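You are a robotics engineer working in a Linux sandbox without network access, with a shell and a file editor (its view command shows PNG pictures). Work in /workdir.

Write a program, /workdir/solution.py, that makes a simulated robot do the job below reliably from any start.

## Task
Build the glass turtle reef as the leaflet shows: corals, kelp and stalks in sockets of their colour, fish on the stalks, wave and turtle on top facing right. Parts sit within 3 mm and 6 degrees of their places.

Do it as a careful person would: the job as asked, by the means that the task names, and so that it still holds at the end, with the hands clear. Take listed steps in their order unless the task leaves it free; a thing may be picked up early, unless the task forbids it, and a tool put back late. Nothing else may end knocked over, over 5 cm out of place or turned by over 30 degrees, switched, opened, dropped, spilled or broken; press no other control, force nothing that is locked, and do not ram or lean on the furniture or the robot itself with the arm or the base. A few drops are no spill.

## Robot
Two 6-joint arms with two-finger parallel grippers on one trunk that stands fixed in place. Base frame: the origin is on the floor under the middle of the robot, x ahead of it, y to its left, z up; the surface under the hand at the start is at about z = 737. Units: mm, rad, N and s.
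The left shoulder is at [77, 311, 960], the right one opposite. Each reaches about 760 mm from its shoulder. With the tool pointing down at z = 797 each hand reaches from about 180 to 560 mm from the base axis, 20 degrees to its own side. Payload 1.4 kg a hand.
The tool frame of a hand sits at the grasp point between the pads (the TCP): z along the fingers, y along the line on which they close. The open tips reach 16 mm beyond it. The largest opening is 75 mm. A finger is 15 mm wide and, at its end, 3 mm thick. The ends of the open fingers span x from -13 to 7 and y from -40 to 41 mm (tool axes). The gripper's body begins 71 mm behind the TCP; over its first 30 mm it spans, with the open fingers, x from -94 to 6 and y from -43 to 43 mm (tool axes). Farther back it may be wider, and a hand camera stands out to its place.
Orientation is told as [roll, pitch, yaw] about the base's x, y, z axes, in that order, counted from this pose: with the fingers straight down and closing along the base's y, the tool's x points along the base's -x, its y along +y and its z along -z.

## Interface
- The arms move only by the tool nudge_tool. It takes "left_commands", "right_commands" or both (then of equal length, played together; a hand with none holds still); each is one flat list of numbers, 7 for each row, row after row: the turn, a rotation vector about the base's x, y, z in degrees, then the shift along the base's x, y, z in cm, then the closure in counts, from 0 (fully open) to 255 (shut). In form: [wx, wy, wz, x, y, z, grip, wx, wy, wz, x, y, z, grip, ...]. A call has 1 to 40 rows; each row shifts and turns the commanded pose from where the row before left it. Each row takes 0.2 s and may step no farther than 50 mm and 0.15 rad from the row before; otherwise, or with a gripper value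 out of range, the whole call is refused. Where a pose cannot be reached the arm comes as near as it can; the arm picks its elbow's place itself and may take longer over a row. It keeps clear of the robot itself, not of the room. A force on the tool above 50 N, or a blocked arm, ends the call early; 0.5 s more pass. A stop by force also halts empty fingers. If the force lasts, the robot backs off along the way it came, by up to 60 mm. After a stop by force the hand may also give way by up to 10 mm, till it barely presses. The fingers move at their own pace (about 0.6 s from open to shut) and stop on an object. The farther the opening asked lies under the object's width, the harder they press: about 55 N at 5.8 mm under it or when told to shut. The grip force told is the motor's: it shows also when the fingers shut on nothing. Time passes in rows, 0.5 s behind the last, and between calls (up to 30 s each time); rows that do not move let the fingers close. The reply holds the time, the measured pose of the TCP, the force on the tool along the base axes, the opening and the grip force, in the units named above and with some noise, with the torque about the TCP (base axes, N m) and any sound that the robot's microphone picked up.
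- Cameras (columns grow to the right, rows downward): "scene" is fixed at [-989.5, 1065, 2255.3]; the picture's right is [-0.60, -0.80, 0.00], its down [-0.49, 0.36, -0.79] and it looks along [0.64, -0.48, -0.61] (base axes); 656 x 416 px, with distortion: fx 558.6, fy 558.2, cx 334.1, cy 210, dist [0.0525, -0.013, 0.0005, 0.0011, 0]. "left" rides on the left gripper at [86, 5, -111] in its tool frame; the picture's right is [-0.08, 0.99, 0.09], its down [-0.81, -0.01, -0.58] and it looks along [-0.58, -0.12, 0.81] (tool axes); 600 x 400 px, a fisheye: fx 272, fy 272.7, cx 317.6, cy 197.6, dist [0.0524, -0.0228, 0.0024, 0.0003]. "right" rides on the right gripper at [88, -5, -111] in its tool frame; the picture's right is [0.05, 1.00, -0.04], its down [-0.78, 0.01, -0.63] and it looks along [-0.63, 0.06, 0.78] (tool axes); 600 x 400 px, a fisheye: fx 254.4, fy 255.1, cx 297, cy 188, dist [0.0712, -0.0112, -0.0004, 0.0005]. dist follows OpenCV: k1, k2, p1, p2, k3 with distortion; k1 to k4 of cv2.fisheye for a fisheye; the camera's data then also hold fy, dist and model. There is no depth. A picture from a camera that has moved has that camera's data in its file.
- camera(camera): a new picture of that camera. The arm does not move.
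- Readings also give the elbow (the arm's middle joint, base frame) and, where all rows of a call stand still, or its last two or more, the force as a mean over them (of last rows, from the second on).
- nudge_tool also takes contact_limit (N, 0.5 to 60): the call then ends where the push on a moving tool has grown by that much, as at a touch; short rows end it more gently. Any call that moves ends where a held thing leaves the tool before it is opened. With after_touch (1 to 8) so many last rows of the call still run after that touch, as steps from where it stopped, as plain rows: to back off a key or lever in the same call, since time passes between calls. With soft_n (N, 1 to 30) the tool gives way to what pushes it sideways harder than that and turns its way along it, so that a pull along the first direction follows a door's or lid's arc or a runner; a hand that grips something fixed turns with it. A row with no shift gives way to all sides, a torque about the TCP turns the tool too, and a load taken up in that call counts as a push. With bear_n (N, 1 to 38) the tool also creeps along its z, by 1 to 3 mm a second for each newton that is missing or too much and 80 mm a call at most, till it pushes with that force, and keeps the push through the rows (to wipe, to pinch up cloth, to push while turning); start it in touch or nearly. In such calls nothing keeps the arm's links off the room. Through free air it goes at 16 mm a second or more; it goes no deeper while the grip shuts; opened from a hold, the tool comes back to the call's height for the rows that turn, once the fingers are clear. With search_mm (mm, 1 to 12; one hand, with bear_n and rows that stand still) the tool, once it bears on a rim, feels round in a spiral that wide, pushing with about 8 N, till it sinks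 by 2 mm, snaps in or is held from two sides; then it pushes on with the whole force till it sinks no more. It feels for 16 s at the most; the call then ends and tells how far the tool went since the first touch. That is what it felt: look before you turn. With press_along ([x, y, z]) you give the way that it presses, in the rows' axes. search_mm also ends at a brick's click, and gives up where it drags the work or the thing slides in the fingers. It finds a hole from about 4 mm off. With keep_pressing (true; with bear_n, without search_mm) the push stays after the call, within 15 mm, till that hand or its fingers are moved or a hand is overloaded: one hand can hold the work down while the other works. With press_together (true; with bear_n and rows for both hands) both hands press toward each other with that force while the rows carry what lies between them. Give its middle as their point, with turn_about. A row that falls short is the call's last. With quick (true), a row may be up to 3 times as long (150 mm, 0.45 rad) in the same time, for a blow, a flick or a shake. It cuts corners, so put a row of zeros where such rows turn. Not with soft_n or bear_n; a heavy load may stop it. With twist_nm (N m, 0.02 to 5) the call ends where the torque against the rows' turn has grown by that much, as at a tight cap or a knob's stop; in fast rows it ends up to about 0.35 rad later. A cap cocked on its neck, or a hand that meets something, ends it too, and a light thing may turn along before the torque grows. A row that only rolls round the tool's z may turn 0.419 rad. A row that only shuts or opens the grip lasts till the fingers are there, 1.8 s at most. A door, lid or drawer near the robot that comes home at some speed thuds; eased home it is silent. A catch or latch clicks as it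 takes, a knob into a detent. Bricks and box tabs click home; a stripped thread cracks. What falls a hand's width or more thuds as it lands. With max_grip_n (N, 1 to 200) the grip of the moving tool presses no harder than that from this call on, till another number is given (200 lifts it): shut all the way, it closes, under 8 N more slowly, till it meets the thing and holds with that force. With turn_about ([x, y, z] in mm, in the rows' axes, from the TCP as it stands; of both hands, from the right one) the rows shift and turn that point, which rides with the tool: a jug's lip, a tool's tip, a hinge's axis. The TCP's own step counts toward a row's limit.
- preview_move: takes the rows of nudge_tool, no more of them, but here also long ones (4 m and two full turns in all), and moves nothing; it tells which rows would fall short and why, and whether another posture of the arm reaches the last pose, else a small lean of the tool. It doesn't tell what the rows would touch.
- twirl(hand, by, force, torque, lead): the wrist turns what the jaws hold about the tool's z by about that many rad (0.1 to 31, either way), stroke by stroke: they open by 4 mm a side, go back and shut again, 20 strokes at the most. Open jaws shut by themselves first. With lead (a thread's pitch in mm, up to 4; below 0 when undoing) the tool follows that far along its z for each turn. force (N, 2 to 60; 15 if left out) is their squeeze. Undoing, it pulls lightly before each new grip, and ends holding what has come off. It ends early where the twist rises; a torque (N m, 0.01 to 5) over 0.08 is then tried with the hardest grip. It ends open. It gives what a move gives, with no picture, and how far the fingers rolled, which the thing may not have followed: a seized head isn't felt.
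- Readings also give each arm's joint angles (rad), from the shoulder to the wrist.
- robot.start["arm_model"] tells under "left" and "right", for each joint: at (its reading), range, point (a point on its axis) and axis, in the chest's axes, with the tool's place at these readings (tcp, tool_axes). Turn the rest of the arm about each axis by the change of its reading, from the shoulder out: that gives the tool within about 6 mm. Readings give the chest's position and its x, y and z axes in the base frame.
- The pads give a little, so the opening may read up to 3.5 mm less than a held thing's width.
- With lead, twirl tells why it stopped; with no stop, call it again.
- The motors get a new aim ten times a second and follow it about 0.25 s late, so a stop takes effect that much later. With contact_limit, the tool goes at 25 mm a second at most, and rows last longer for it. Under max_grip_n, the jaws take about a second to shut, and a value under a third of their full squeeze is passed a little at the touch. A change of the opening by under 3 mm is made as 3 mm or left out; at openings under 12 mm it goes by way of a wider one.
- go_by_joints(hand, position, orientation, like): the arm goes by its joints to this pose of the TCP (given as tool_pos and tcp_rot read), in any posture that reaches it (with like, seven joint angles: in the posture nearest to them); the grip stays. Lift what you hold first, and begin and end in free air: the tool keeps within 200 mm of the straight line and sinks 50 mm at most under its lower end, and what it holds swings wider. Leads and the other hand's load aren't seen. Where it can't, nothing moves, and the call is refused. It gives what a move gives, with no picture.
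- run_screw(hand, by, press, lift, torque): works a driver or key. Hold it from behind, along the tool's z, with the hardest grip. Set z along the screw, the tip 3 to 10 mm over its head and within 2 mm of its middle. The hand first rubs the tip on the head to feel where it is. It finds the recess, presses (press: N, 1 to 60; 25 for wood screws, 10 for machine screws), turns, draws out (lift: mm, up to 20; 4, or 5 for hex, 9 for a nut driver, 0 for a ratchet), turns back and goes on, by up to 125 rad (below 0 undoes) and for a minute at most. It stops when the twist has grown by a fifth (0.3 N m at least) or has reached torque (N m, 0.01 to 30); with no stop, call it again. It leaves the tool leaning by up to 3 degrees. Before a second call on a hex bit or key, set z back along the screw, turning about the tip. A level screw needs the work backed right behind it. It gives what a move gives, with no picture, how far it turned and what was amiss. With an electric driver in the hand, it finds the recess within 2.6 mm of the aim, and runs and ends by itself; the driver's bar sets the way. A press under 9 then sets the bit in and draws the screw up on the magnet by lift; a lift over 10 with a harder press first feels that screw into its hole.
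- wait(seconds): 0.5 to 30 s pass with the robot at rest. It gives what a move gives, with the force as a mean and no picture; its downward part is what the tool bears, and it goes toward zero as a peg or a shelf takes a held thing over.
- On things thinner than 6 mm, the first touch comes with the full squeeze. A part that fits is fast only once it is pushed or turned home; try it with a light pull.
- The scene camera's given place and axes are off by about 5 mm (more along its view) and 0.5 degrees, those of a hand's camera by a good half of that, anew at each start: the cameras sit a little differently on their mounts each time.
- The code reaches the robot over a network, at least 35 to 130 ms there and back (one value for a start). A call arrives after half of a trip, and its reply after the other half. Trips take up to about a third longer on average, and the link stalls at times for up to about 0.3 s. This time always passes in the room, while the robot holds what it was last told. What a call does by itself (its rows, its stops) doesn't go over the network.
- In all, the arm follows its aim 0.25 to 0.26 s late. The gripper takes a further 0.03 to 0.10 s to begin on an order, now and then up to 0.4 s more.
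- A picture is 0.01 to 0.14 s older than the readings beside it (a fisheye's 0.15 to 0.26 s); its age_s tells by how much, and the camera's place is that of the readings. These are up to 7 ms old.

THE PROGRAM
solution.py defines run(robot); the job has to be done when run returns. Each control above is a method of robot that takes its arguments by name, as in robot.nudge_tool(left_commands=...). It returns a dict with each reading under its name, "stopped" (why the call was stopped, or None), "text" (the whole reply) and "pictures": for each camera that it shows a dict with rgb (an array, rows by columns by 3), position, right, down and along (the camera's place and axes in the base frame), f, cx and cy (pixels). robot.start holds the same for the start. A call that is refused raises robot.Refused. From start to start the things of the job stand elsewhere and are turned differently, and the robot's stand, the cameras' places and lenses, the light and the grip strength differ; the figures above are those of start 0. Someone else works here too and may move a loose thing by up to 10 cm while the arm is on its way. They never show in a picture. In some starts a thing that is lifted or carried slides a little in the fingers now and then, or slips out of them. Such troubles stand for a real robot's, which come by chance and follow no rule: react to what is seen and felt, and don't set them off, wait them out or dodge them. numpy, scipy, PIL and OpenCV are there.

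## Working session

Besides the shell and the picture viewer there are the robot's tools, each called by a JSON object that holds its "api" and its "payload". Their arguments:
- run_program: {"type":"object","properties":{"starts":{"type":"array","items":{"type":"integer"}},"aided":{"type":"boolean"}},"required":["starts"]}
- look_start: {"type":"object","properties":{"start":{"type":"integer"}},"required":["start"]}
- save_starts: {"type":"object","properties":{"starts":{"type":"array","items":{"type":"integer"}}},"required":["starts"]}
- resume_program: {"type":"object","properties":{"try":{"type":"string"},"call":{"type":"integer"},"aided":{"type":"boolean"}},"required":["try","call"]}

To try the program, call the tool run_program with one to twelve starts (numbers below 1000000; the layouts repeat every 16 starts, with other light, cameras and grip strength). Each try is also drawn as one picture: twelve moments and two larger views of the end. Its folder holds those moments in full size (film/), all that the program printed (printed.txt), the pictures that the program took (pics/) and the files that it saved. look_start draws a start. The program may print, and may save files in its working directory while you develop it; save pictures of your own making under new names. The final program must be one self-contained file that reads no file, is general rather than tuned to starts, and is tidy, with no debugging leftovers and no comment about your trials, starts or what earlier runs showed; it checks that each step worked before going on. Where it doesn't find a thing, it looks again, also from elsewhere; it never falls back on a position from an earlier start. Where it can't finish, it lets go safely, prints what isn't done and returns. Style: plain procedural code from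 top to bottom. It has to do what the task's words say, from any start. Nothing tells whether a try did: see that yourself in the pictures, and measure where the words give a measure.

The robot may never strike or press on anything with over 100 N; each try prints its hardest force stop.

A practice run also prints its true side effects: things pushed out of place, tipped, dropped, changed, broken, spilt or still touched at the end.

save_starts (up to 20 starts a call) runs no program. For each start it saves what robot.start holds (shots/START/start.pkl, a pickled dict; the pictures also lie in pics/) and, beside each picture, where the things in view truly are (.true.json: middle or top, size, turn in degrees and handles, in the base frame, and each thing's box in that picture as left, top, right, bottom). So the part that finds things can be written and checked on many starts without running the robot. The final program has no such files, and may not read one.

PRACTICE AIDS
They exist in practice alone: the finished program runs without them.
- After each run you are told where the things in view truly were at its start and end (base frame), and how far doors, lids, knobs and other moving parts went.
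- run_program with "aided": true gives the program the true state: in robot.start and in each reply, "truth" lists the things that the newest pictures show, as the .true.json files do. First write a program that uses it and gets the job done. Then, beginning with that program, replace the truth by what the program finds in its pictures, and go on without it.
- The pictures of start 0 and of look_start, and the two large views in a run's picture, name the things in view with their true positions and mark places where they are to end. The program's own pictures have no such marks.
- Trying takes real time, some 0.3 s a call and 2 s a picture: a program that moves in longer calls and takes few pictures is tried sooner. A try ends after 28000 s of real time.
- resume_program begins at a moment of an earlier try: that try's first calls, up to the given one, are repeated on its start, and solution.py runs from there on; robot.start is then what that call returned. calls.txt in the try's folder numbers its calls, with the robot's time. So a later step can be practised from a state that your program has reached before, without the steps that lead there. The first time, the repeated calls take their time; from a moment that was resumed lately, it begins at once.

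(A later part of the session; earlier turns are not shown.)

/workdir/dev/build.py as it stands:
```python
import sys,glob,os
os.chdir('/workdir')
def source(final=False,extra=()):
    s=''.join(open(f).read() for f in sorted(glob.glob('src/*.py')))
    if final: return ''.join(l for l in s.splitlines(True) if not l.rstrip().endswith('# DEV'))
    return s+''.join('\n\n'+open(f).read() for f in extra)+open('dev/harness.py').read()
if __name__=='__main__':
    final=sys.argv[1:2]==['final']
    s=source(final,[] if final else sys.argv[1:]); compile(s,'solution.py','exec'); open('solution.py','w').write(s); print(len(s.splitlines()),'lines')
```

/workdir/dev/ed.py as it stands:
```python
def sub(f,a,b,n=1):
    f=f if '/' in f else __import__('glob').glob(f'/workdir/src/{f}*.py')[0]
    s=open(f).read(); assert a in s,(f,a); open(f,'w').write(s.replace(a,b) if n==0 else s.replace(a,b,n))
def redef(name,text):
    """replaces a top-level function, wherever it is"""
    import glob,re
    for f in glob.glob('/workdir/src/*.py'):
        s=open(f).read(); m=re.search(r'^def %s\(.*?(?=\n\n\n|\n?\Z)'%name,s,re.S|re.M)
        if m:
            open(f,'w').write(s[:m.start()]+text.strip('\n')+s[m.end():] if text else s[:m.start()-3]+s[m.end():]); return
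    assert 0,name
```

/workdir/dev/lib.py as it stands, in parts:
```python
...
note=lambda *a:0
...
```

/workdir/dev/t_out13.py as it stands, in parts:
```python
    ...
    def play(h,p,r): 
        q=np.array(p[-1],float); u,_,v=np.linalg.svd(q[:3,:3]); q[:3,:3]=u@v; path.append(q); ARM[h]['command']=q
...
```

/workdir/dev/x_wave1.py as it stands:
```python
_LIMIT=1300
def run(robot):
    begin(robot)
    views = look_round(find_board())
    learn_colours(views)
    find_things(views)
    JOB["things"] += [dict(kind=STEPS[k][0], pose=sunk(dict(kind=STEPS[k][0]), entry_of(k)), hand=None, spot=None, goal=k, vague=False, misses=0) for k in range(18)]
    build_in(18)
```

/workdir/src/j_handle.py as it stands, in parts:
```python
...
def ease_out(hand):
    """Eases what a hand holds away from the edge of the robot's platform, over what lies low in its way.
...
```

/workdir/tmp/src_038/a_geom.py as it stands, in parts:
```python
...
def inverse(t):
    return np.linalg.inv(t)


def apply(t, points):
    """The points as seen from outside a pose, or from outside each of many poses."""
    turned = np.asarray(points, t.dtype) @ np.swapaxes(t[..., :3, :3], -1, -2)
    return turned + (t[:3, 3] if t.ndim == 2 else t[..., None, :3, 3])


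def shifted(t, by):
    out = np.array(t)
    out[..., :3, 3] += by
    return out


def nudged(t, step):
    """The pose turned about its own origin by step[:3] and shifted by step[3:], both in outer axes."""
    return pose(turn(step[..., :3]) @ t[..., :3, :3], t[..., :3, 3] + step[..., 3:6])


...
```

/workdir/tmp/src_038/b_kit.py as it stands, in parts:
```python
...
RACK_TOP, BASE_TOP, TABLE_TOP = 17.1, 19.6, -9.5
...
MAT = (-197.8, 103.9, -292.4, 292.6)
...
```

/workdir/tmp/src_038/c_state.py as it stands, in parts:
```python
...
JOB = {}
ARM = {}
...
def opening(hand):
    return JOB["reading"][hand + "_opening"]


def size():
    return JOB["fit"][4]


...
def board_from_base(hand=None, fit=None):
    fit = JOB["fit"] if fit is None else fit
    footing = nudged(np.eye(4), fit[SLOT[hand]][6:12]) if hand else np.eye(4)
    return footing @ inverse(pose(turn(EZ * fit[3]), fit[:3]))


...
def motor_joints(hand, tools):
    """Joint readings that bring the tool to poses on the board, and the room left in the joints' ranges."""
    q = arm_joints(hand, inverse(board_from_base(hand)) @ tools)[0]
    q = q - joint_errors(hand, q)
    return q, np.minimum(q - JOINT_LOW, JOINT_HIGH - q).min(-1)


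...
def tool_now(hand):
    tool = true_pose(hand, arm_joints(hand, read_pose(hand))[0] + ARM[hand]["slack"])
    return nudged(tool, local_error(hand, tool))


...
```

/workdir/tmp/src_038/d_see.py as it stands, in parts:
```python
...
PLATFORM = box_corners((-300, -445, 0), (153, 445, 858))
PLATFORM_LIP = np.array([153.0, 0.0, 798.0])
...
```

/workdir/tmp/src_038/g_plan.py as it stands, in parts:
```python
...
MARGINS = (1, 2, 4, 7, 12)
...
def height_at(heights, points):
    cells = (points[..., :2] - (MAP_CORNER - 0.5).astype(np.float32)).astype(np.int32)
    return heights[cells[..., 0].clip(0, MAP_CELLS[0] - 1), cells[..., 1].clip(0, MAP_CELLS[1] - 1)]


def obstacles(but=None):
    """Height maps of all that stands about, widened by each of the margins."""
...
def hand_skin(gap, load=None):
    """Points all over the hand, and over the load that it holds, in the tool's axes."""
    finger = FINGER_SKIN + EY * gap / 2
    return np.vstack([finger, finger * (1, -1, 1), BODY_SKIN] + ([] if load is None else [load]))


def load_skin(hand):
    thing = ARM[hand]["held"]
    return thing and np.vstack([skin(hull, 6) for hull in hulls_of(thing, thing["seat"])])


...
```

```bash
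cd /workdir && python3 - <<'E'
exec(open('dev/ed.py').read())
redef('ease_out','''def ease_out(hand):
    """Eases what a hand holds away from the edge of the robot's platform. False if it was clear of it already.

    What is under that edge must come forward before it rises; what is behind the mat's rim must rise first.
    """
    load, maps = load_skin(hand), obstacles()
    points, from_lip = hand_skin(opening(hand), load), shifted(inverse(board_from_base()), -PLATFORM_LIP)
    for k in range(50):
        (x, _, z), (ahead, _, above) = apply(tool_now(hand), load).T, apply(from_lip @ tool_now(hand), load).T
        if not ARM[hand]["held"] or ahead.min() > (14 if k else 10):
            break
        under, behind = (ahead < 10) & (above > -10), (x > MAT[0] * size() - 5) & (z < 3)
        steps = JOB["random"].uniform(-1, 1, (400, 6))
        tried = nudged(tool_now(hand), steps * (0.04, 0.04, 0.04, 2.5, 2.5, 2.5)).astype(np.float32)
        cloud = apply(tried, points)
        depths = np.array([height_at(heights, cloud) + m - cloud[..., 2] for heights, m in zip(maps, MARGINS)])
        forward, _, up = np.moveaxis(apply(tried - tool_now(hand), load), -1, 0)
        cost = (depths.max(2, initial=0, where=depths < 30).sum(0) / 2 + (steps ** 2).sum(1) - (ahead + forward).min(1)
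                + 10 * (up * under).max(1) - 3 * (ahead + forward).min(1, initial=14, where=under)
                + (forward * behind * (3 - z)).max(1) - 3 * (z + up).min(1, initial=6, where=behind)
                - 200 * np.minimum(motor_joints(hand, tried)[1], 0.05))
        play(hand, [ARM[hand]["command"] @ inverse(tool_now(hand)) @ tried[cost.argmin()]], 0)
    if k: note("WAYOUT", k)  # DEV
    return k > 0
''')
E
dev/fn apply nudged; OMP_NUM_THREADS=1 python3 dev/t_out13.py
```

```text
def apply(t, points):
    """The points as seen from outside a pose, or from outside each of many poses."""
    turned = np.asarray(points, t.dtype) @ np.swapaxes(t[..., :3, :3], -1, -2)
    return turned + (t[:3, 3] if t.ndim == 2 else t[..., None, :3, 3])

def nudged(t, step):
    """The pose turned about its own origin by step[:3] and shifted by step[3:], both in outer axes."""
    return pose(turn(step[..., :3]) @ t[..., :3, :3], t[..., :3, 3] + step[..., 3:6])

037_start237 58 right 15.9 [29.  0. 84.] 31.62 51 [ 10.  -1.  -7. -11.   7. -13.] hand off beam [11.] -0.0
   off rim [ 0 -1 -1 -1  1  0  0  0 -1 -1 -1 -1 -1 -1 -1 -2 -2 -2 -1 -1 -2 -4 -3 -4 -4 -4 -5 -4 -5 -6 -6 -6 -5 -5 -6 -7 -6 -5 -6 -6 -6 -7 -6 -7 -6 -8 -7 -7 -7 -7 -7]
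   off lip [-1  0  0  0  0  0  0  0  1  1  1  2  2  2  2  2  3  3  3  3  3  4  4  4  4  5  5  5  5  5  6  6  6  6  6  6  7  6  7  7  7  7  7  7  7  8  8  8  9  9  9]
037_start237 113 right 16.0 [29.  0. 84.] 31.62 51 [  4.  -4. -13.   1.  -2.  -2.] hand off beam [16.] 11.0
   off rim [ 1  0  1  1  1  0  0  0  0  0 -1 -1  0 -1 -1 -2 -2 -2 -2 -2 -1 -2 -2 -2 -1 -1 -1 -1 -1 -1 -2 -2 -3 -2 -3 -3 -2 -2  0 -1  0 -2 -1 -1  0  1  1  1  1  0  0]
   off lip [1 2 2 3 2 4 3 4 4 3 4 4 4 4 4 4 4 4 4 4 4 5 4 4 5 5 4 5 4 5 5 5 5 4 5 5 5 4 4 4 4 5 4 4 4 4 4 5 5 5 5]
037_start285 41 right 15.9 [29. -0. 84.] 31.62 51 [  9.  -0. -11.  -8.  -1. -10.] hand off beam [6.] -4.0
   off rim [ 1  2  2  2  0  0 -1 -3 -2 -3 -3 -3 -2 -2 -2 -3 -3 -3 -3 -3 -4 -4 -4 -5 -5 -6 -6 -5 -5 -5 -5 -5 -4 -4 -4 -4 -4 -4 -3 -3 -4 -4 -4 -4 -4 -5 -4 -5 -4 -6 -6]
   off lip [1 1 1 1 2 3 3 4 4 4 4 4 4 4 5 5 5 5 5 5 5 5 5 5 5 6 6 6 5 5 5 6 5 5 5 6 6 6 6 6 6 6 6 6 6 6 6 6 6 7 7]
037_start285 78 right 15.5 [29. -0. 84.] 31.62 51 [  4. -15.  -2.  -1.   1.   4.] hand off beam [33.] 28.0
   off rim [ 1  0 -1  0  0 -1  0  0  0  0  0  0  1  1  0 -1 -1 -2  0 -1 -1 -3 -2 -2 -2 -3 -2 -3 -2 -2 -1 -1  0 -1 -1 -1 -2 -2 -2 -2 -1  1  2  1  1  0 -1 -1 -1  0  0]
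   off lip [2 2 3 2 3 3 3 3 3 4 3 3 3 4 4 3 4 4 4 4 5 5 5 5 5 5 5 5 5 5 4 5 4 5 5 5 5 5 5 5 5 5 5 5 5 5 5 6 6 5 5]
037_start285 113 right 16.1 [29.  0. 84.] 31.62 51 [ -2.   3.  11. -10.   5.  -8.] hand off beam [12.] 9.0
   off rim [ 0  0  0 -1 -1 -2 -1 -1 -1 -1 -1 -1 -2 -2 -3 -4 -3 -3 -2 -2 -3 -3 -3 -5 -4 -5 -5 -5 -4 -4 -3 -3 -3 -2 -1 -2 -1 -1 -1 -1 -1  0  0  1  1  1  0  0  1  1  2]
   off lip [ 3  4  4  4  4  4  5  5  5  5  5  5  5  5  5  5  6  6  6  6  7  7  7  7  7  7  8  8  8  8  9  9  9  9  9  9  9  9  9  9  9 10 10  7  7  8  8  8  9  9 10]
037_start269 58 right 15.5 [29.  0. 84.] 31.62 51 [  1. -15.   5.  -3.  15.   1.] hand off beam [23.] 13.0
   off rim [ 0 -1 -2 -1 -1  0  1  0  0  1  1  1  1  0  0  0  0  0  0 -1 -1 -1 -1 -1 -1  0  1  1  1  0  0  1  0  0  1  0  0  1  0  0  0  0  0  0  0  0  0  0  0  1  0]
   off lip [0 0 2 2 2 2 2 2 2 2 2 3 3 3 3 3 3 2 3 3 3 4 4 4 4 4 4 4 4 4 5 5 5 4 4 4 5 4 4 5 4 4 5 5 5 6 6 6 5 5 5]
037_start205 41 right 15.9 [29. -0. 84.] 31.62 51 [  9.   3. -15. -14.  15. -15.] hand off beam [10.] 3.0
   off rim [ 1  0  0 -2 -3 -2 -3 -2 -2 -2 -2 -3 -2 -3 -3 -2 -3 -3 -2 -2 -3 -4 -3 -4 -4 -5 -5 -4 -4 -4 -4 -4 -5 -5 -6 -6 -7 -6 -6 -6 -5 -6 -6 -6 -7 -7 -6 -6 -5 -5 -4]
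   off lip [-1 -1  0  0  0  1  1  1  1  2  1  2  2  2  2  2  2  2  2  2  2  2  2  2  3  3  3  4  3  3  3  3  4  4  4  4  5  5  5  4  4  5  5  5  5  5  6  6  7  7  8]
037_start301 42 right 16.0 [29.  0. 84.] 31.62 51 [ 9. -3. -8. -9. -4. -8.] hand off beam [7.] -6.0
   off rim [ 2  2  2  0  0 -2 -2 -2 -2 -3 -2 -3 -3 -3 -3 -3 -3 -3 -3 -3 -3 -3 -3 -3 -4 -3 -3 -3 -4 -5 -5 -4 -3 -4 -4 -5 -5 -5 -4 -4 -3 -3 -3 -2 -2 -2 -2 -1 -3 -3 -4]
   off lip [0 0 0 1 2 3 3 3 2 3 3 3 3 3 3 3 3 3 4 4 4 4 4 4 4 5 5 5 5 5 5 5 4 4 4 5 5 5 5 5 5 5 5 5 6 5 5 5 6 6 6]
037_start317 45 right 15.8 [29. -0. 84.] 31.62 51 [  7. -14.  -1.  -9.  18.   0.] hand off beam [24.] 15.0
   off rim [ 1  0  0  0  0  1  1  1  0  1  1 -1 -1 -1 -1 -1  0  0  0  0 -1 -1 -2 -2 -2 -3 -3 -3 -3 -2 -2 -2 -2 -2 -1 -1 -2 -1 -1  0  0  0  0  0  0  1  1  2  1  1  2]
   off lip [1 1 1 1 0 1 1 1 1 1 2 2 2 2 2 2 2 3 3 3 3 3 4 4 5 5 5 5 5 4 4 4 4 4 4 3 4 4 4 4 4 4 4 4 4 3 3 3 3 3 4]
037_start221 72 left inf [15. -4. 98.] 40 51 [  4.  11. -32.   2.  -2. -14.] hand off beam [7.] -3.0
   off rim [8 5 3 3 2 2 2 3 3 2 2 2 2 2 2 2 3 4 4 4 4 3 4 4 4 4 4 4 4 4 4 4 3 3 4 4 4 3 4 4 4 3 3 4 4 3 3 3 3 3 3]
   off lip [-7 -4 -1 -1  1  1  2  1  1  2  2  1  1  2  2  3  3  3  3  2  3  4  4  3  3  3  3  4  3  4  4  4  4  5  5  5  5  5  5  5  5  5  5  5  4  5  5  5  5  5  4]
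037_start253 68 left inf [ 39. -13.  84.] 30 51 [ 12. -10. -28.  -4.   1.  -9.] hand off beam [8.] 7.0
   off rim [8 6 5 3 3 3 3 4 4 4 4 4 4 4 4 5 3 3 4 4 4 5 5 5 3 3 3 3 3 3 3 4 4 4 5 5 4 5 5 5 2 2 2 2 3 4 4 5 5 2 3]
   off lip [-6 -3 -2  0  0  0  1 -2 -1 -3 -4 -6 -5 -6 -6 -7 -6 -6 -6 -7 -7 -6 -6 -7 -6 -6 -6 -5 -5 -4 -4 -4 -4 -3 -4 -4 -4 -4 -3 -3 -2 -3 -2 -2 -1 -2 -1 -1 -1  0  0]
037_start237 193 left inf [ 20.  -5. 104.] 37 51 [  1.  30. -36.   1.  23. -16.] hand off beam [5.] -3.0
   off rim [6 4 3 2 2 1 2 2 1 0 1 0 0 0 0 0 1 1 1 1 2 2 3 3 3 3 2 2 2 2 1 2 1 1 1 1 1 2 2 2 2 2 2 2 1 1 1 0 2 2 2]
   off lip [-7 -4 -1  0  1  1  1  2  4  5  4  4  4  4  4  5  4  4  4  4  5  4  4  4  4  5  5  5  5  5  6  6  6  6  7  7  6  5  6  6  7  6  7  7  7  8  8  8  6  6  6]
039_start397 44 right 13.2 [  4.   0. 111.] 28.560000000000002 51 [ -1.   8.  -3.  -7.  -8. -11.] hand off beam [7.] 0.0
   off rim [ 1 -1 -2 -2 -1 -2 -2 -2 -3 -2 -2 -2 -2 -2 -2 -2 -3 -3 -3 -4 -3 -3 -4 -3 -5 -4 -5 -5 -4 -4 -6 -5 -6 -6 -6 -7 -7 -6 -7 -7 -6 -7 -7 -7 -8 -7 -8 -8 -8 -9 -9]
   off lip [1 2 2 2 2 3 2 3 3 3 3 3 2 3 4 4 4 4 4 4 4 4 5 5 5 5 5 5 5 5 6 6 6 6 6 6 6 6 6 7 6 7 6 7 7 7 7 7 7 7 7]
039_start397 173 right 4.3 [  5.  -0. 112.] 19.073999999999998 32 [ -3. -12. -42.  31. -10.  46.] hand off beam [20.] 19.0
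   off rim [ 0 -1 -1 -1 -2 -4 -1  1  2  2  1  2  3  2  2  2  5  4  3  3  3  4  2  6  6  5  9  8  8 13 17 21]
   off lip [ 2  4  4  4  6  8  8  6  8  9  9 10  9 10 10 10  4  4  5  6  6  7  9  4  5  9  5  9 10 10 10 12]
038_start285 89 right 7.5 [  4.  -0. 109.] 19.073999999999998 51 [-14.  31. -14.  -6.   6. -10.] hand off beam [3.] 3.0
   off rim [ 2  0 -1 -1 -2 -2 -2 -1 -2 -3 -3 -3 -3 -4 -3 -3 -4 -3 -4 -4 -3 -4 -4 -5 -5 -5 -5 -4 -4 -4 -4 -3 -3 -2 -2 -2 -1 -1 -1 -2 -2 -2 -3 -3 -3 -3 -3 -3 -4 -3 -2]
   off lip [-7 -6 -5 -5 -4 -4 -4 -4 -4 -4 -4 -4 -4 -3 -4 -4 -4 -4 -4 -4 -4 -4 -4 -3 -3 -3 -3 -3 -3 -2 -2 -2 -2 -1  0  0  0  0  1  1  1  2  2  3  4  4  5  5  7  7  6]
```

```bash
cd /workdir && python3 - <<'E'
exec(open('dev/ed.py').read())
redef('ease_out','''def ease_out(hand):
    """Threads what a hand holds out between the platform's lip and the mat's rim. False if it was clear already."""
    load, heights = load_skin(hand), obstacles()[1]
    points, from_lip = hand_skin(opening(hand), load), shifted(inverse(board_from_base()), -PLATFORM_LIP)
    for k in range(50):
        if not ARM[hand]["held"] or apply(from_lip @ tool_now(hand), load)[:, 0].min() > (14 if k else 10):
            break
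        steps = JOB["random"].uniform(-1, 1, (500, 6))
        tried = nudged(tool_now(hand), steps * (0.04, 0.04, 0.04, 2.5, 2.5, 2.5)).astype(np.float32)
        cloud, (ahead, _, above) = apply(tried, points), np.moveaxis(apply(from_lip @ tried, points), -1, 0)
        ground = height_at(heights, cloud) + 1 - cloud[..., 2]
        rim = 6 + np.minimum(cloud[..., 0] - MAT[0] * size(), -cloud[..., 2])
        lip = 6 + np.min([5 - ahead, above + 1, PLATFORM[-1, 2] - PLATFORM_LIP[2] - above], 0)
        cost = (5 * ground.max(1, initial=0, where=ground < 30) + (rim.max(1, initial=0) ** 2
                + lip.max(1, initial=0) ** 2) / 2 - 4 * ahead[:, -len(load):].min(1) + (steps ** 2).sum(1)
                - 200 * np.minimum(motor_joints(hand, tried)[1], 0.05))
        play(hand, [ARM[hand]["command"] @ inverse(tool_now(hand)) @ tried[cost.argmin()]], 0)
    if k: note("WAYOUT", k)  # DEV
    return k > 0
''')
E
cat >> dev/t_out13.py <<'E'
    print('   lowest ',(cloud[...,2].min(1)-TABLE_TOP).round().astype(int))
E
OMP_NUM_THREADS=1 python3 dev/t_out13.py
```

```text
037_start237 58 right 15.9 [29.  0. 84.] 31.62 15 [  1.   8.  19.  29. -15.   9.] hand off beam [11.] 11.0
   off rim [0 2 2 1 2 2 2 2 2 3 3 3 3 3 5]
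   off lip [-1 -2 -1  0  1  1  2  3  5  6  6  7  8  9 11]
   lowest  [-2  1  3  1  2  1  3  2  1  1  3  4  6 11 14]
037_start237 113 right 16.0 [29.  0. 84.] 31.62 12 [  2.   4. -18.  26.  -9.  16.] hand off beam [16.] 16.0
   off rim [1 3 3 2 3 3 2 2 3 4 6 6]
   off lip [ 1  1  0  0  1  1  3  2  3  5  8 11]
   lowest  [-3 -2  0  1  1  2  2  4  7 10 14 15]
037_start285 41 right 15.9 [29. -0. 84.] 31.62 27 [ -6.  16.  14.  31. -24.  11.] hand off beam [6.] 6.0
   off rim [1 3 2 3 2 3 3 2 3 3 3 3 2 3 3 3 3 2 2 3 2 2 2 3 3 2 4]
   off lip [ 1 -1  0  1  2  2  3  4  5  6  7  7  8  8  8  9 10 11 11 11 12 13 12 12 12 12 14]
   lowest  [-2  2  1  1  1  1  1  5  6  3  3  3  3  3  3  3  3  3  4  4  4  4  4  3  4 10 14]
037_start285 78 right 15.5 [29. -0. 84.] 31.62 9 [  6.   1. -12.  18.  -5.  15.] hand off beam [33.] 33.0
   off rim [1 2 3 2 3 4 4 5 6]
   off lip [ 2  1  0  1  1  3  6  9 12]
   lowest  [-3  0  1  2  4  7  9 12 15]
037_start285 113 right 16.1 [29.  0. 84.] 31.62 12 [ 1. -3.  8. 25. -6. 18.] hand off beam [12.] 12.0
   off rim [0 1 2 2 1 2 2 3 4 5 5 5]
   off lip [ 3  2  1  0  1  2  2  2  5  7 10 12]
   lowest  [-2 -1  0  1  1  2  3  6  9 11 12 14]
037_start269 58 right 15.5 [29.  0. 84.] 31.62 19 [ -3.   8.  24.  35. -13.  11.] hand off beam [23.] 23.0
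   off rim [0 1 2 2 2 2 2 2 2 2 2 3 2 3 3 3 3 2 5]
   off lip [ 0 -2 -2 -2 -1 -1 -1  0  0  1  2  2  4  5  7  7  7 10 13]
   lowest  [-2  0  0  0  0  0  2  1  2  2  1  1  2  2  3  3  7 11 13]
037_start205 41 right 15.9 [29. -0. 84.] 31.62 14 [  1.  11.  12.  27. -15.   8.] hand off beam [10.] 10.0
   off rim [1 3 2 2 2 3 2 2 2 2 2 3 2 4]
   off lip [-1 -2 -1  0  0  1  2  4  6  7  6  7  9 12]
   lowest  [-2  1  1  2  2  2  3  2  1  1  5  5 10 13]
037_start301 42 right 16.0 [29.  0. 84.] 31.62 27 [ -6.  17.  12.  31. -19.  10.] hand off beam [7.] 7.0
   off rim [2 3 2 3 3 3 3 2 3 3 3 2 3 2 2 2 2 2 2 2 2 2 2 2 2 2 4]
   off lip [ 0  0  1  1  1  1  3  4  6  6  7  7  7  9  9  9  9  9  9  9 10 11 11 11 11 11 14]
   lowest  [-1  0  1  1  2  2  2  4  3  3  2  3  3  3  4  3  4  3  4  2  3  3  4  4  6 10 14]
037_start317 45 right 15.8 [29. -0. 84.] 31.62 15 [  4.   6.  11.  27. -10.   8.] hand off beam [24.] 24.0
   off rim [1 2 2 3 2 2 2 2 2 2 2 2 2 5 4]
   off lip [ 1 -1  0  0  2  2  3  3  4  5  6  6  8 11 14]
   lowest  [-2  1  2  3  1  2  1  1  1  3  5  7 11 13 12]
037_start221 72 left inf [15. -4. 98.] 40 38 [  6.   6. -40.  23. -19.  16.] hand off beam [7.] 5.0
   off rim [8 7 6 3 1 1 2 3 2 2 2 2 2 2 2 2 2 2 2 2 2 2 2 2 2 2 2 2 2 2 2 2 2 4 5 6 7 8]
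   off lip [-7 -3  0  1  3  4  4  3  3  4  4  4  5  4  5  4  4  5  3  3  4  4  4  4  4  4  4  4  5  4  4  3  3  4  5  8 10 12]
   lowest  [-2 -1  0  1  1  2  2  3  4  2  3  3  1  2  1  2  2  1  2  2  2  1  2  2  3  4  3  3  3  4  5  8 11 13 15 16 17 17]
037_start253 68 left inf [ 39. -13.  84.] 30 51 [  1.  17. -34.  22. -35.   0.] hand off beam [8.] 8.0
   off rim [8 6 4 3 3 2 2 2 2 2 2 2 2 2 2 2 2 2 2 2 2 2 2 2 2 2 2 2 2 2 2 2 2 2 2 2 2 2 2 2 2 2 2 2 2 2 2 2 2 2 2]
   off lip [-6 -3 -1  2  4  4  4  5  4  5  5  5  5  4  5  4  4  4  5  4  5  5  5  4  4  4  5  5  4  4  4  4  4  4  5  5  5  5  5  5  5  5  5  5  5  5  5  5  5  5  6]
   lowest  [-3 -2  1  3  3  1  2  1  2  1  2  1  1  2  1  1  1  1  1  1  1  1  1  1  1  2  1  1  1  2  2  3  3  3  2  2  3  3  3  2  2  3  2  2  2  1  2  2  2  3  2]
037_start237 193 left inf [ 20.  -5. 104.] 37 51 [ -5.  20. -36.   4. -37.   4.] hand off beam [5.] 5.0
   off rim [6 6 4 2 1 2 2 2 2 3 3 2 3 3 2 2 2 2 2 2 2 2 2 3 2 3 3 3 2 2 3 2 2 2 2 2 2 2 2 2 2 2 2 2 2 2 2 2 2 3 2]
   off lip [-7 -4  0  2  4  4  3  4  4  4  3  3  3  3  3  4  3  3  3  3  2  3  4  3  4  3  3  3  3  4  4  3  3  4  3  4  3  3  3  3  3  3  3  3  3  3  3  3  4  3  4]
   lowest  [-2  0  2  1  1  2  3  4  3  2  3  2  2  2  2  2  2  1  1  2  2  1  2  2  2  2  2  2  3  1  2  2  2  2  2  1  2  1  2  1  2  3  3  1  1  3  3  3  1  2  1]
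039_start397 44 right 13.2 [  4.   0. 111.] 28.560000000000002 11 [ 3.  8.  1. 20. -8.  8.] hand off beam [7.] 7.0
   off rim [1 2 2 2 2 2 2 3 3 4 5]
   off lip [ 1  0  1  1  1  2  2  2  5  8 13]
   lowest  [-2  1  1  1  2  2  2  6  9 11 11]
039_start397 173 right 4.3 [  5.  -0. 112.] 19.073999999999998 25 [ -4. -13. -41.  34.  -2.  42.] hand off beam [20.] 20.0
   off rim [ 0  2  4  4  3  3  2  2  1  1  2  2  3  3  4  6  5  6  8  9 10 10 12 13 16]
   off lip [ 2  5  4  5  6  5  6  4  5  7  6  4  4  5  4  3  6  4  3  4  4  5  8 10 14]
   lowest  [-6 -2  2  2  2  3  3  5  6  6  8 10 12 11 12 15 14 15 17 18 19 20 21 23 25]
038_start285 89 right 7.5 [  4.  -0. 109.] 19.073999999999998 26 [-16.  17. -27.  27. -21.  26.] hand off beam [3.] 3.0
   off rim [2 2 2 3 2 1 2 2 2 3 3 3 3 4 5 4 4 5 4 4 3 6 7 6 7 8]
   off lip [-7 -4 -2  1  2  4  3  3  4  5  5  6  5  6  5  5  6  5  5  4  4  4  6  7 10 12]
   lowest  [-4 -1  3  5  6  6  6  8  8 10 11 12 12 12 14 13 13 14 14 14 13 16 17 15 17 17]
```

```bash
cd /workdir && python3 - <<'E'
exec(open('dev/ed.py').read())
redef('ease_out','''def ease_out(hand):
    """Threads what a hand holds out between the platform's lip and the mat's rim. False if it was clear already."""
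    load, heights = load_skin(hand), obstacles()[1]
    points, from_lip = hand_skin(opening(hand), load), shifted(inverse(board_from_base()), -PLATFORM_LIP)
    for k in range(50):
        if not ARM[hand]["held"] or apply(from_lip @ tool_now(hand), load)[:, 0].min() > (14 if k else 10):
            break
        steps = JOB["random"].uniform(-1, 1, (500, 6))
        tried = nudged(tool_now(hand), steps * (0.04, 0.04, 0.04, 2.5, 2.5, 2.5)).astype(np.float32)
        cloud, (ahead, _, above) = apply(tried, points), np.moveaxis(apply(from_lip @ tried, points), -1, 0)
        ground = height_at(heights, cloud) - cloud[..., 2]
        rim = 7 + np.minimum(cloud[..., 0] - MAT[0] * size(), -cloud[..., 2])
        lip = 7 + np.min([5 - ahead, above + 1, PLATFORM[-1, 2] - PLATFORM_LIP[2] - above], 0)
        squeeze = (5 * ground.max(1, initial=0, where=ground < 30)
                   + (rim.max(1, initial=0) ** 2 + lip.max(1, initial=0) ** 2) / 2)
        gain = (4 * ahead[:, -len(load):].min(1) + 1.5 * cloud[..., 2].min(1)
                + 200 * np.minimum(motor_joints(hand, tried)[1], 0.05))
        best = tried[(squeeze - gain + (steps ** 2).sum(1)).argmin()]
        play(hand, [ARM[hand]["command"] @ inverse(tool_now(hand)) @ best], 0)
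    if k: note("WAYOUT", k)  # DEV
    return k > 0
''')
E
OMP_NUM_THREADS=1 python3 dev/t_out13.py 0 2 5 6 7 8 9 10 11 | cut -c1-150
```

```text
037_start237 58 right 15.9 [29.  0. 84.] 31.62 13 [  6.   5.   6.  25. -13.  12.] hand off beam [11.] 11.0
   off rim [0 2 3 2 1 2 3 3 3 3 7 7 9]
   off lip [-1 -2 -2  0  1  1  1  2  4  4  7 11 13]
   lowest  [-2  1  3  2  0  2  5  5  7 12 15 16 17]
037_start285 41 right 15.9 [29. -0. 84.] 31.62 11 [ 2.  7.  3. 22. -7. 12.] hand off beam [6.] 6.0
   off rim [1 2 1 3 2 2 3 3 2 4 8]
   off lip [ 1  0  1  1  3  2  3  4  5  8 11]
   lowest  [-2  0  1  2  0  2  4  6 10 14 16]
037_start269 58 right 15.5 [29.  0. 84.] 31.62 17 [  1.   4.  10.  28. -16.  15.] hand off beam [23.] 23.0
   off rim [0 1 2 1 2 2 1 3 2 3 2 2 3 2 6 7 8]
   off lip [ 0 -2 -2  0 -1 -2  0 -1 -1  0  1  1  2  4  7 10 12]
   lowest  [-2  0  0 -1 -1  1  0  0  1  0  1  4  7  9 11 14 16]
037_start205 41 right 15.9 [29. -0. 84.] 31.62 11 [  6.   9.  -2.  22. -10.  10.] hand off beam [10.] 10.0
   off rim [1 3 1 2 2 2 2 2 4 7 8]
   off lip [-1 -2  0  0  0  1  3  3  6  9 11]
   lowest  [-2  1  0  0  1  5  5 10 13 15 16]
037_start301 42 right 16.0 [29.  0. 84.] 31.62 10 [  3.   8.  -3.  19. -13.   9.] hand off beam [7.] 7.0
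   off rim [2 3 2 3 3 3 3 2 4 8]
   off lip [ 0  0  1  1  1  1  2  4  8 11]
   lowest  [-1  0  1  1  2  6  8 10 12 15]
037_start317 45 right 15.8 [29. -0. 84.] 31.62 13 [ 7.  5.  9. 23. -7. 11.] hand off beam [24.] 24.0
   off rim [1 2 2 2 2 3 2 3 3 3 3 5 7]
   off lip [ 1  0  0  0  2  2  3  3  3  4  5  8 11]
   lowest  [-2  0  1  1  0  1  1  2  7  8 11 12 16]
037_start221 72 left inf [15. -4. 98.] 40 19 [ -5.  -7. -30.  23.  -5.  25.] hand off beam [7.] 7.0
   off rim [ 8  7  6  4  2  1  2  2  3  1  1  1  2  1  0  3  6 10 11]
   off lip [-7 -3  0  2  4  4  4  4  4  4  4  4  3  3  3  4  8 10 12]
   lowest  [-2 -1  0  0  0  2  2  2  3  3  4  6  7  8 10 13 16 19 21]
037_start253 68 left inf [ 39. -13.  84.] 30 14 [-10. -15. -22.  23.  -6.  27.] hand off beam [8.] 8.0
   off rim [8 6 4 3 3 2 1 3 1 1 3 5 7 8]
   off lip [-6 -3 -1  2  4  3  4  4  3  5  4  5  8 14]
   lowest  [-3 -2  1  3  3  5  6  7  9 10 12 15 16 17]
037_start237 193 left inf [ 20.  -5. 104.] 37 17 [ -6.  -4. -29.  26.  -9.  28.] hand off beam [5.] 5.0
   off rim [ 6  6  4  2  1  2  2  2  2  1  1  0  2  5  8  9 12]
   off lip [-7 -4  0  2  4  4  3  4  4  3  2  3  0  5  8 11 14]
   lowest  [-2  0  2  1  1  2  3  4  4  5  7  8 12 15 17 19 21]
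```

```bash
cd /workdir && python3 dev/build.py dev/x_wave1.py
```

```text
2286 lines
```

{"api": "run_program", "payload": {"starts": [269,317,285,333,365]}}

```text
start 269: the program ran to its end; ended at 278 s after 152 calls; force stops 0; side effects: none; picture: runs/040_start269/film.png
truly, at the start (base frame, mm): brain coral middle [365.0, -241.0, 786.0], turned 16.0 degrees; anemone middle [461.0, 211.0, 788.0], turned -102.0 degrees; tube sponge middle [326.0, 199.0, 790.0], turned -4.0 degrees; fish stalk middle [432.0, -235.0, 796.0], turned 166.0 degrees; staghorn coral middle [452.0, 314.0, 791.0], turned 12.0 degrees; kelp frond middle [394.0, 205.0, 802.0], turned -112.0 degrees; tube sponge middle [317.0, 302.0, 790.0], turned -28.0 degrees; fish stalk middle [423.0, -132.0, 796.0], turned 137.0 degrees; staghorn coral middle [384.0, 308.0, 791.0], turned -119.0 degrees; kelp frond middle [491.0, -127.0, 802.0], turned 5.0 degrees; tube sponge middle [428.0, -184.0, 790.0], turned -70.0 degrees; fish stalk middle [332.0, -132.0, 794.0], turned 82.0 degrees; staghorn coral middle [500.0, -229.0, 791.0], turned 108.0 degrees; anemone middle [389.0, 256.0, 788.0], turned 138.0 degrees; brain coral middle [321.0, 251.0, 786.0], turned -156.0 degrees; little fish middle [246.0, 283.0, 782.0], turned -85.0 degrees
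truly, at the end (base frame, mm): anemone middle [461.0, 211.0, 788.0], turned -102.0 degrees; tube sponge middle [326.0, 199.0, 790.0], turned -4.0 degrees; staghorn coral middle [452.0, 314.0, 791.0], turned 12.0 degrees; kelp frond middle [394.0, 205.0, 802.0], turned -112.0 degrees; tube sponge middle [317.0, 302.0, 790.0], turned -28.0 degrees; fish stalk middle [423.0, -132.0, 796.0], turned 137.0 degrees; staghorn coral middle [385.0, 308.0, 791.0], turned -119.0 degrees; kelp frond middle [491.0, -127.0, 802.0], turned 5.0 degrees; tube sponge middle [428.0, -184.0, 790.0], turned -70.0 degrees; fish stalk middle [332.0, -132.0, 794.0], turned 82.0 degrees; staghorn coral middle [500.0, -229.0, 791.0], turned 108.0 degrees; anemone middle [389.0, 256.0, 788.0], turned 138.0 degrees; brain coral middle [322.0, 251.0, 786.0], turned -156.0 degrees; little fish middle [246.0, 283.0, 782.0], turned -85.0 degrees; little fish middle [252.0, 210.0, 782.0], turned -84.0 degrees; little fish middle [285.0, -166.0, 782.0], turned -85.0 degrees

start 317: the program ran to its end; ended at 317 s after 150 calls; force stops 0; side effects: none; picture: runs/040_start317/film.png
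truly, at the start (base frame, mm): brain coral middle [365.0, -241.0, 786.0], turned 16.0 degrees; anemone middle [461.0, 211.0, 788.0], turned -102.0 degrees; tube sponge middle [326.0, 199.0, 790.0], turned -4.0 degrees; fish stalk middle [432.0, -235.0, 796.0], turned 166.0 degrees; staghorn coral middle [452.0, 314.0, 791.0], turned 12.0 degrees; kelp frond middle [394.0, 205.0, 802.0], turned -112.0 degrees; tube sponge middle [317.0, 302.0, 790.0], turned -28.0 degrees; fish stalk middle [423.0, -132.0, 796.0], turned 137.0 degrees; staghorn coral middle [384.0, 308.0, 791.0], turned -119.0 degrees; kelp frond middle [491.0, -127.0, 802.0], turned 5.0 degrees; tube sponge middle [428.0, -184.0, 790.0], turned -70.0 degrees; fish stalk middle [332.0, -132.0, 794.0], turned 82.0 degrees; staghorn coral middle [500.0, -229.0, 791.0], turned 108.0 degrees; anemone middle [389.0, 256.0, 788.0], turned 138.0 degrees; brain coral middle [321.0, 251.0, 786.0], turned -156.0 degrees; little fish middle [246.0, 283.0, 782.0], turned -85.0 degrees
truly, at the end (base frame, mm): anemone middle [461.0, 211.0, 788.0], turned -102.0 degrees; tube sponge middle [326.0, 199.0, 790.0], turned -4.0 degrees; fish stalk middle [432.0, -235.0, 796.0], turned 166.0 degrees; staghorn coral middle [452.0, 314.0, 791.0], turned 12.0 degrees; kelp frond middle [394.0, 205.0, 802.0], turned -112.0 degrees; tube sponge middle [317.0, 302.0, 790.0], turned -28.0 degrees; fish stalk middle [423.0, -132.0, 796.0], turned 137.0 degrees; staghorn coral middle [385.0, 308.0, 791.0], turned -119.0 degrees; kelp frond middle [491.0, -127.0, 802.0], turned 5.0 degrees; tube sponge middle [428.0, -184.0, 790.0], turned -70.0 degrees; fish stalk middle [332.0, -132.0, 794.0], turned 82.0 degrees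; staghorn coral middle [500.0, -229.0, 791.0], turned 108.0 degrees; anemone middle [389.0, 256.0, 788.0], turned 138.0 degrees; brain coral middle [321.0, 251.0, 786.0], turned -156.0 degrees; little fish middle [246.0, 283.0, 782.0], turned -85.0 degrees; little fish middle [252.0, 210.0, 782.0], turned -84.0 degrees

start 285: the program ran to its end; ended at 250 s after 127 calls; force stops 0; side effects: none; picture: runs/040_start285/film.png
truly, at the start (base frame, mm): brain coral middle [365.0, -241.0, 786.0], turned 16.0 degrees; anemone middle [461.0, 211.0, 788.0], turned -102.0 degrees; tube sponge middle [326.0, 199.0, 790.0], turned -4.0 degrees; fish stalk middle [432.0, -235.0, 796.0], turned 166.0 degrees; staghorn coral middle [452.0, 314.0, 791.0], turned 12.0 degrees; kelp frond middle [394.0, 205.0, 802.0], turned -112.0 degrees; tube sponge middle [317.0, 302.0, 790.0], turned -28.0 degrees; fish stalk middle [423.0, -132.0, 796.0], turned 137.0 degrees; staghorn coral middle [384.0, 308.0, 791.0], turned -119.0 degrees; kelp frond middle [491.0, -127.0, 802.0], turned 5.0 degrees; tube sponge middle [428.0, -184.0, 790.0], turned -70.0 degrees; fish stalk middle [332.0, -132.0, 794.0], turned 82.0 degrees; staghorn coral middle [500.0, -229.0, 791.0], turned 108.0 degrees; anemone middle [389.0, 256.0, 788.0], turned 138.0 degrees; brain coral middle [321.0, 251.0, 786.0], turned -156.0 degrees; little fish middle [246.0, 283.0, 782.0], turned -85.0 degrees
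truly, at the end (base frame, mm): brain coral middle [365.0, -241.0, 786.0], turned 16.0 degrees; anemone middle [461.0, 211.0, 788.0], turned -102.0 degrees; tube sponge middle [326.0, 199.0, 790.0], turned -4.0 degrees; fish stalk middle [432.0, -235.0, 796.0], turned 166.0 degrees; staghorn coral middle [452.0, 314.0, 791.0], turned 12.0 degrees; kelp frond middle [394.0, 205.0, 802.0], turned -112.0 degrees; tube sponge middle [317.0, 302.0, 790.0], turned -28.0 degrees; fish stalk middle [423.0, -132.0, 796.0], turned 137.0 degrees; staghorn coral middle [385.0, 308.0, 791.0], turned -119.0 degrees; kelp frond middle [491.0, -127.0, 802.0], turned 5.0 degrees; tube sponge middle [428.0, -184.0, 790.0], turned -70.0 degrees; fish stalk middle [332.0, -132.0, 794.0], turned 82.0 degrees; staghorn coral middle [500.0, -229.0, 791.0], turned 108.0 degrees; anemone middle [389.0, 256.0, 788.0], turned 138.0 degrees; brain coral middle [322.0, 251.0, 786.0], turned -156.0 degrees; little fish middle [246.0, 283.0, 782.0], turned -85.0 degrees

start 333: the program ran to its end; ended at 378 s after 191 calls; force stops 0; side effects: none; picture: runs/040_start333/film.png
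truly, at the start (base frame, mm): brain coral middle [365.0, -241.0, 786.0], turned 16.0 degrees; anemone middle [461.0, 211.0, 788.0], turned -102.0 degrees; tube sponge middle [326.0, 199.0, 790.0], turned -4.0 degrees; fish stalk middle [432.0, -235.0, 796.0], turned 166.0 degrees; staghorn coral middle [452.0, 314.0, 791.0], turned 12.0 degrees; kelp frond middle [394.0, 205.0, 802.0], turned -112.0 degrees; tube sponge middle [317.0, 302.0, 790.0], turned -28.0 degrees; fish stalk middle [423.0, -132.0, 796.0], turned 137.0 degrees; staghorn coral middle [384.0, 308.0, 791.0], turned -119.0 degrees; kelp frond middle [491.0, -127.0, 802.0], turned 5.0 degrees; tube sponge middle [428.0, -184.0, 790.0], turned -70.0 degrees; fish stalk middle [332.0, -132.0, 794.0], turned 82.0 degrees; staghorn coral middle [500.0, -229.0, 791.0], turned 108.0 degrees; anemone middle [389.0, 256.0, 788.0], turned 138.0 degrees; brain coral middle [321.0, 251.0, 786.0], turned -156.0 degrees; little fish middle [246.0, 283.0, 782.0], turned -85.0 degrees
truly, at the end (base frame, mm): brain coral middle [365.0, -241.0, 786.0], turned 16.0 degrees; anemone middle [461.0, 211.0, 788.0], turned -102.0 degrees; tube sponge middle [326.0, 199.0, 790.0], turned -4.0 degrees; fish stalk middle [432.0, -235.0, 796.0], turned 166.0 degrees; staghorn coral middle [452.0, 314.0, 791.0], turned 12.0 degrees; kelp frond middle [394.0, 205.0, 802.0], turned -112.0 degrees; tube sponge middle [317.0, 302.0, 790.0], turned -28.0 degrees; fish stalk middle [423.0, -132.0, 796.0], turned 137.0 degrees; staghorn coral middle [384.0, 308.0, 791.0], turned -119.0 degrees; kelp frond middle [491.0, -127.0, 802.0], turned 5.0 degrees; tube sponge middle [428.0, -184.0, 790.0], turned -70.0 degrees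; fish stalk middle [332.0, -132.0, 794.0], turned 82.0 degrees; staghorn coral middle [500.0, -229.0, 791.0], turned 108.0 degrees; anemone middle [389.0, 256.0, 788.0], turned 138.0 degrees; brain coral middle [321.0, 251.0, 786.0], turned -156.0 degrees; little fish middle [246.0, 283.0, 782.0], turned -85.0 degrees

start 365: the program ran to its end; ended at 352 s after 172 calls; force stops 0; side effects: none; picture: runs/040_start365/film.png
truly, at the start (base frame, mm): brain coral middle [365.0, -241.0, 786.0], turned 16.0 degrees; anemone middle [461.0, 211.0, 788.0], turned -102.0 degrees; tube sponge middle [326.0, 199.0, 790.0], turned -4.0 degrees; fish stalk middle [432.0, -235.0, 796.0], turned 166.0 degrees; staghorn coral middle [452.0, 314.0, 791.0], turned 12.0 degrees; kelp frond middle [394.0, 205.0, 802.0], turned -112.0 degrees; tube sponge middle [317.0, 302.0, 790.0], turned -28.0 degrees; fish stalk middle [423.0, -132.0, 796.0], turned 137.0 degrees; staghorn coral middle [384.0, 308.0, 791.0], turned -119.0 degrees; kelp frond middle [491.0, -127.0, 802.0], turned 5.0 degrees; tube sponge middle [428.0, -184.0, 790.0], turned -70.0 degrees; fish stalk middle [332.0, -132.0, 794.0], turned 82.0 degrees; staghorn coral middle [500.0, -229.0, 791.0], turned 108.0 degrees; anemone middle [389.0, 256.0, 788.0], turned 138.0 degrees; brain coral middle [321.0, 251.0, 786.0], turned -156.0 degrees; little fish middle [246.0, 283.0, 782.0], turned -85.0 degrees
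truly, at the end (base frame, mm): brain coral middle [365.0, -241.0, 786.0], turned 16.0 degrees; anemone middle [461.0, 211.0, 788.0], turned -102.0 degrees; tube sponge middle [326.0, 199.0, 790.0], turned -4.0 degrees; fish stalk middle [432.0, -235.0, 796.0], turned 166.0 degrees; staghorn coral middle [452.0, 314.0, 791.0], turned 12.0 degrees; kelp frond middle [394.0, 205.0, 802.0], turned -112.0 degrees; tube sponge middle [317.0, 302.0, 790.0], turned -28.0 degrees; fish stalk middle [423.0, -132.0, 796.0], turned 137.0 degrees; staghorn coral middle [385.0, 308.0, 791.0], turned -119.0 degrees; kelp frond middle [491.0, -127.0, 802.0], turned 5.0 degrees; tube sponge middle [428.0, -184.0, 790.0], turned -70.0 degrees; fish stalk middle [332.0, -132.0, 794.0], turned 82.0 degrees; staghorn coral middle [500.0, -229.0, 791.0], turned 108.0 degrees; anemone middle [389.0, 257.0, 788.0], turned 138.0 degrees; brain coral middle [322.0, 251.0, 786.0], turned -156.0 degrees; little fish middle [246.0, 283.0, 782.0], turned -85.0 degrees
```

```bash
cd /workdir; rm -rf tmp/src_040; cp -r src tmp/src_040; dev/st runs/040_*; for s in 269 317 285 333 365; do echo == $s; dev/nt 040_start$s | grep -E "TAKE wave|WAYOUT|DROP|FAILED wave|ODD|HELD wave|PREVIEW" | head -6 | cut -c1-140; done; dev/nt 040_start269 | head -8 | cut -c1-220
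```

```text
040_start269 18wave@0:(X)x4SSSTHhHTH1  real 831 s cpu 66 s
040_start285 18wave@0:SSSTHHTrrrH1  real 419 s cpu 63 s
040_start317 18wave@0:SSSTHrHTrrHrH1  real 522 s cpu 77 s
040_start333 18wave@0:(X)x4(S)x5cTXHHT(r)x4H1  real 521 s cpu 89 s
040_start365 18wave@0:(X)x4(S)x4TrHHT(r)x4H1  real 505 s cpu 86 s
== 269
[70] TAKE wave right gap 34.0 of 31.6 lean 24 [28.56 -0.   83.64]
[82] WAYOUT 11
[89] HELD wave 3 share 0.43 sd 0.2 [-1.42 -1.36 -0.57  1.51  1.64 -0.54]
[101] HELD wave 3 share 0.24 sd 0.8 [ 1.12 -0.5  -1.15 -0.7   1.65 -0.66]
[101] FAILED wave left
[110] HELD wave 3 share 0.60 sd 0.9 [-1.06  1.28  1.84 -0.41  3.42 -3.15]
== 317
[54] TAKE wave right gap 33.0 of 31.6 lean 17 [28.56  0.   83.64]
[71] WAYOUT 16
[78] HELD wave 3 share 0.56 sd 0.1 [ -4.37 -12.1   -7.16  11.46   3.67 -10.55]
[91] HELD wave 3 share 0.73 sd 0.2 [-2.31 -0.82 -1.71  0.17  0.71 -0.85]
[102] TAKE wave left gap 19.2 of 19.1 lean 68 [  3.83   0.   112.2 ]
[119] HELD wave 3 share 0.62 sd 0.2 [-2.85  0.19  2.83 -0.81 -0.77 -1.3 ]
== 285
[53] TAKE wave right gap 31.2 of 31.6 lean 13 [28.56  0.   83.64]
[69] WAYOUT 15
[76] HELD wave 3 share 0.54 sd 0.2 [-2.51 -2.65 -5.32  3.67  2.83 -4.33]
[87] HELD wave 3 share 0.68 sd 0.2 [ 3.9   3.04  3.89  0.26  3.22 -3.96]
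[95] TAKE wave left gap 21.3 of 21.6 lean 47 [  3.83   0.   112.2 ]
[110] HELD wave 3 share 0.58 sd 0.2 [-0.08  0.06  1.09 -1.78 -0.35 -1.37]
== 333
[68] FAILED wave right
[110] TAKE wave left gap 33.3 of 31.9 lean 12 [28.84  0.   84.46]
[127] WAYOUT 16
[135] HELD wave 3 share 0.62 sd 0.2 [-0.82 -4.21 -1.43  3.37  0.06 -2.3 ]
[146] HELD wave 3 share 0.61 sd 0.2 [ 0.56  0.24 -0.5   1.85 -2.25 -0.85]
[157] TAKE wave right gap 21.0 of 21.8 lean 81 [  3.86   0.   113.3 ]
== 365
[72] FAILED wave right
[96] TAKE wave left gap 32.5 of 31.6 lean 13 [28.56 -0.   83.64]
[113] WAYOUT 16
[118] HELD wave 2 share 0.70 sd 0.2 [ 0.06 -2.97 -4.36  4.39  3.09 -1.15]
[128] HELD wave 3 share 0.63 sd 0.2 [-0.45  0.39 -1.69  0.54 -3.41 -0.71]
[139] TAKE wave right gap 21.2 of 21.6 lean 80 [  3.83   0.   112.2 ]
[48] hues 0.58 {'red': (5, 0.62), 'orange': (18, 0.67), 'yellow': (42, 0.72), 'green': (100, 0.52), 'teal': (158, 0.35), 'purple': (294, 0.42), 'pink'
[48] peg anemone 10 0.75
[48] peg anemone 15 0.63
[48] peg brain 0 0.80
[48] peg brain 4 0.61
[48] peg staghorn 17 0.81
[48] peg staghorn 11 0.79
[48] peg staghorn 12 0.72
```

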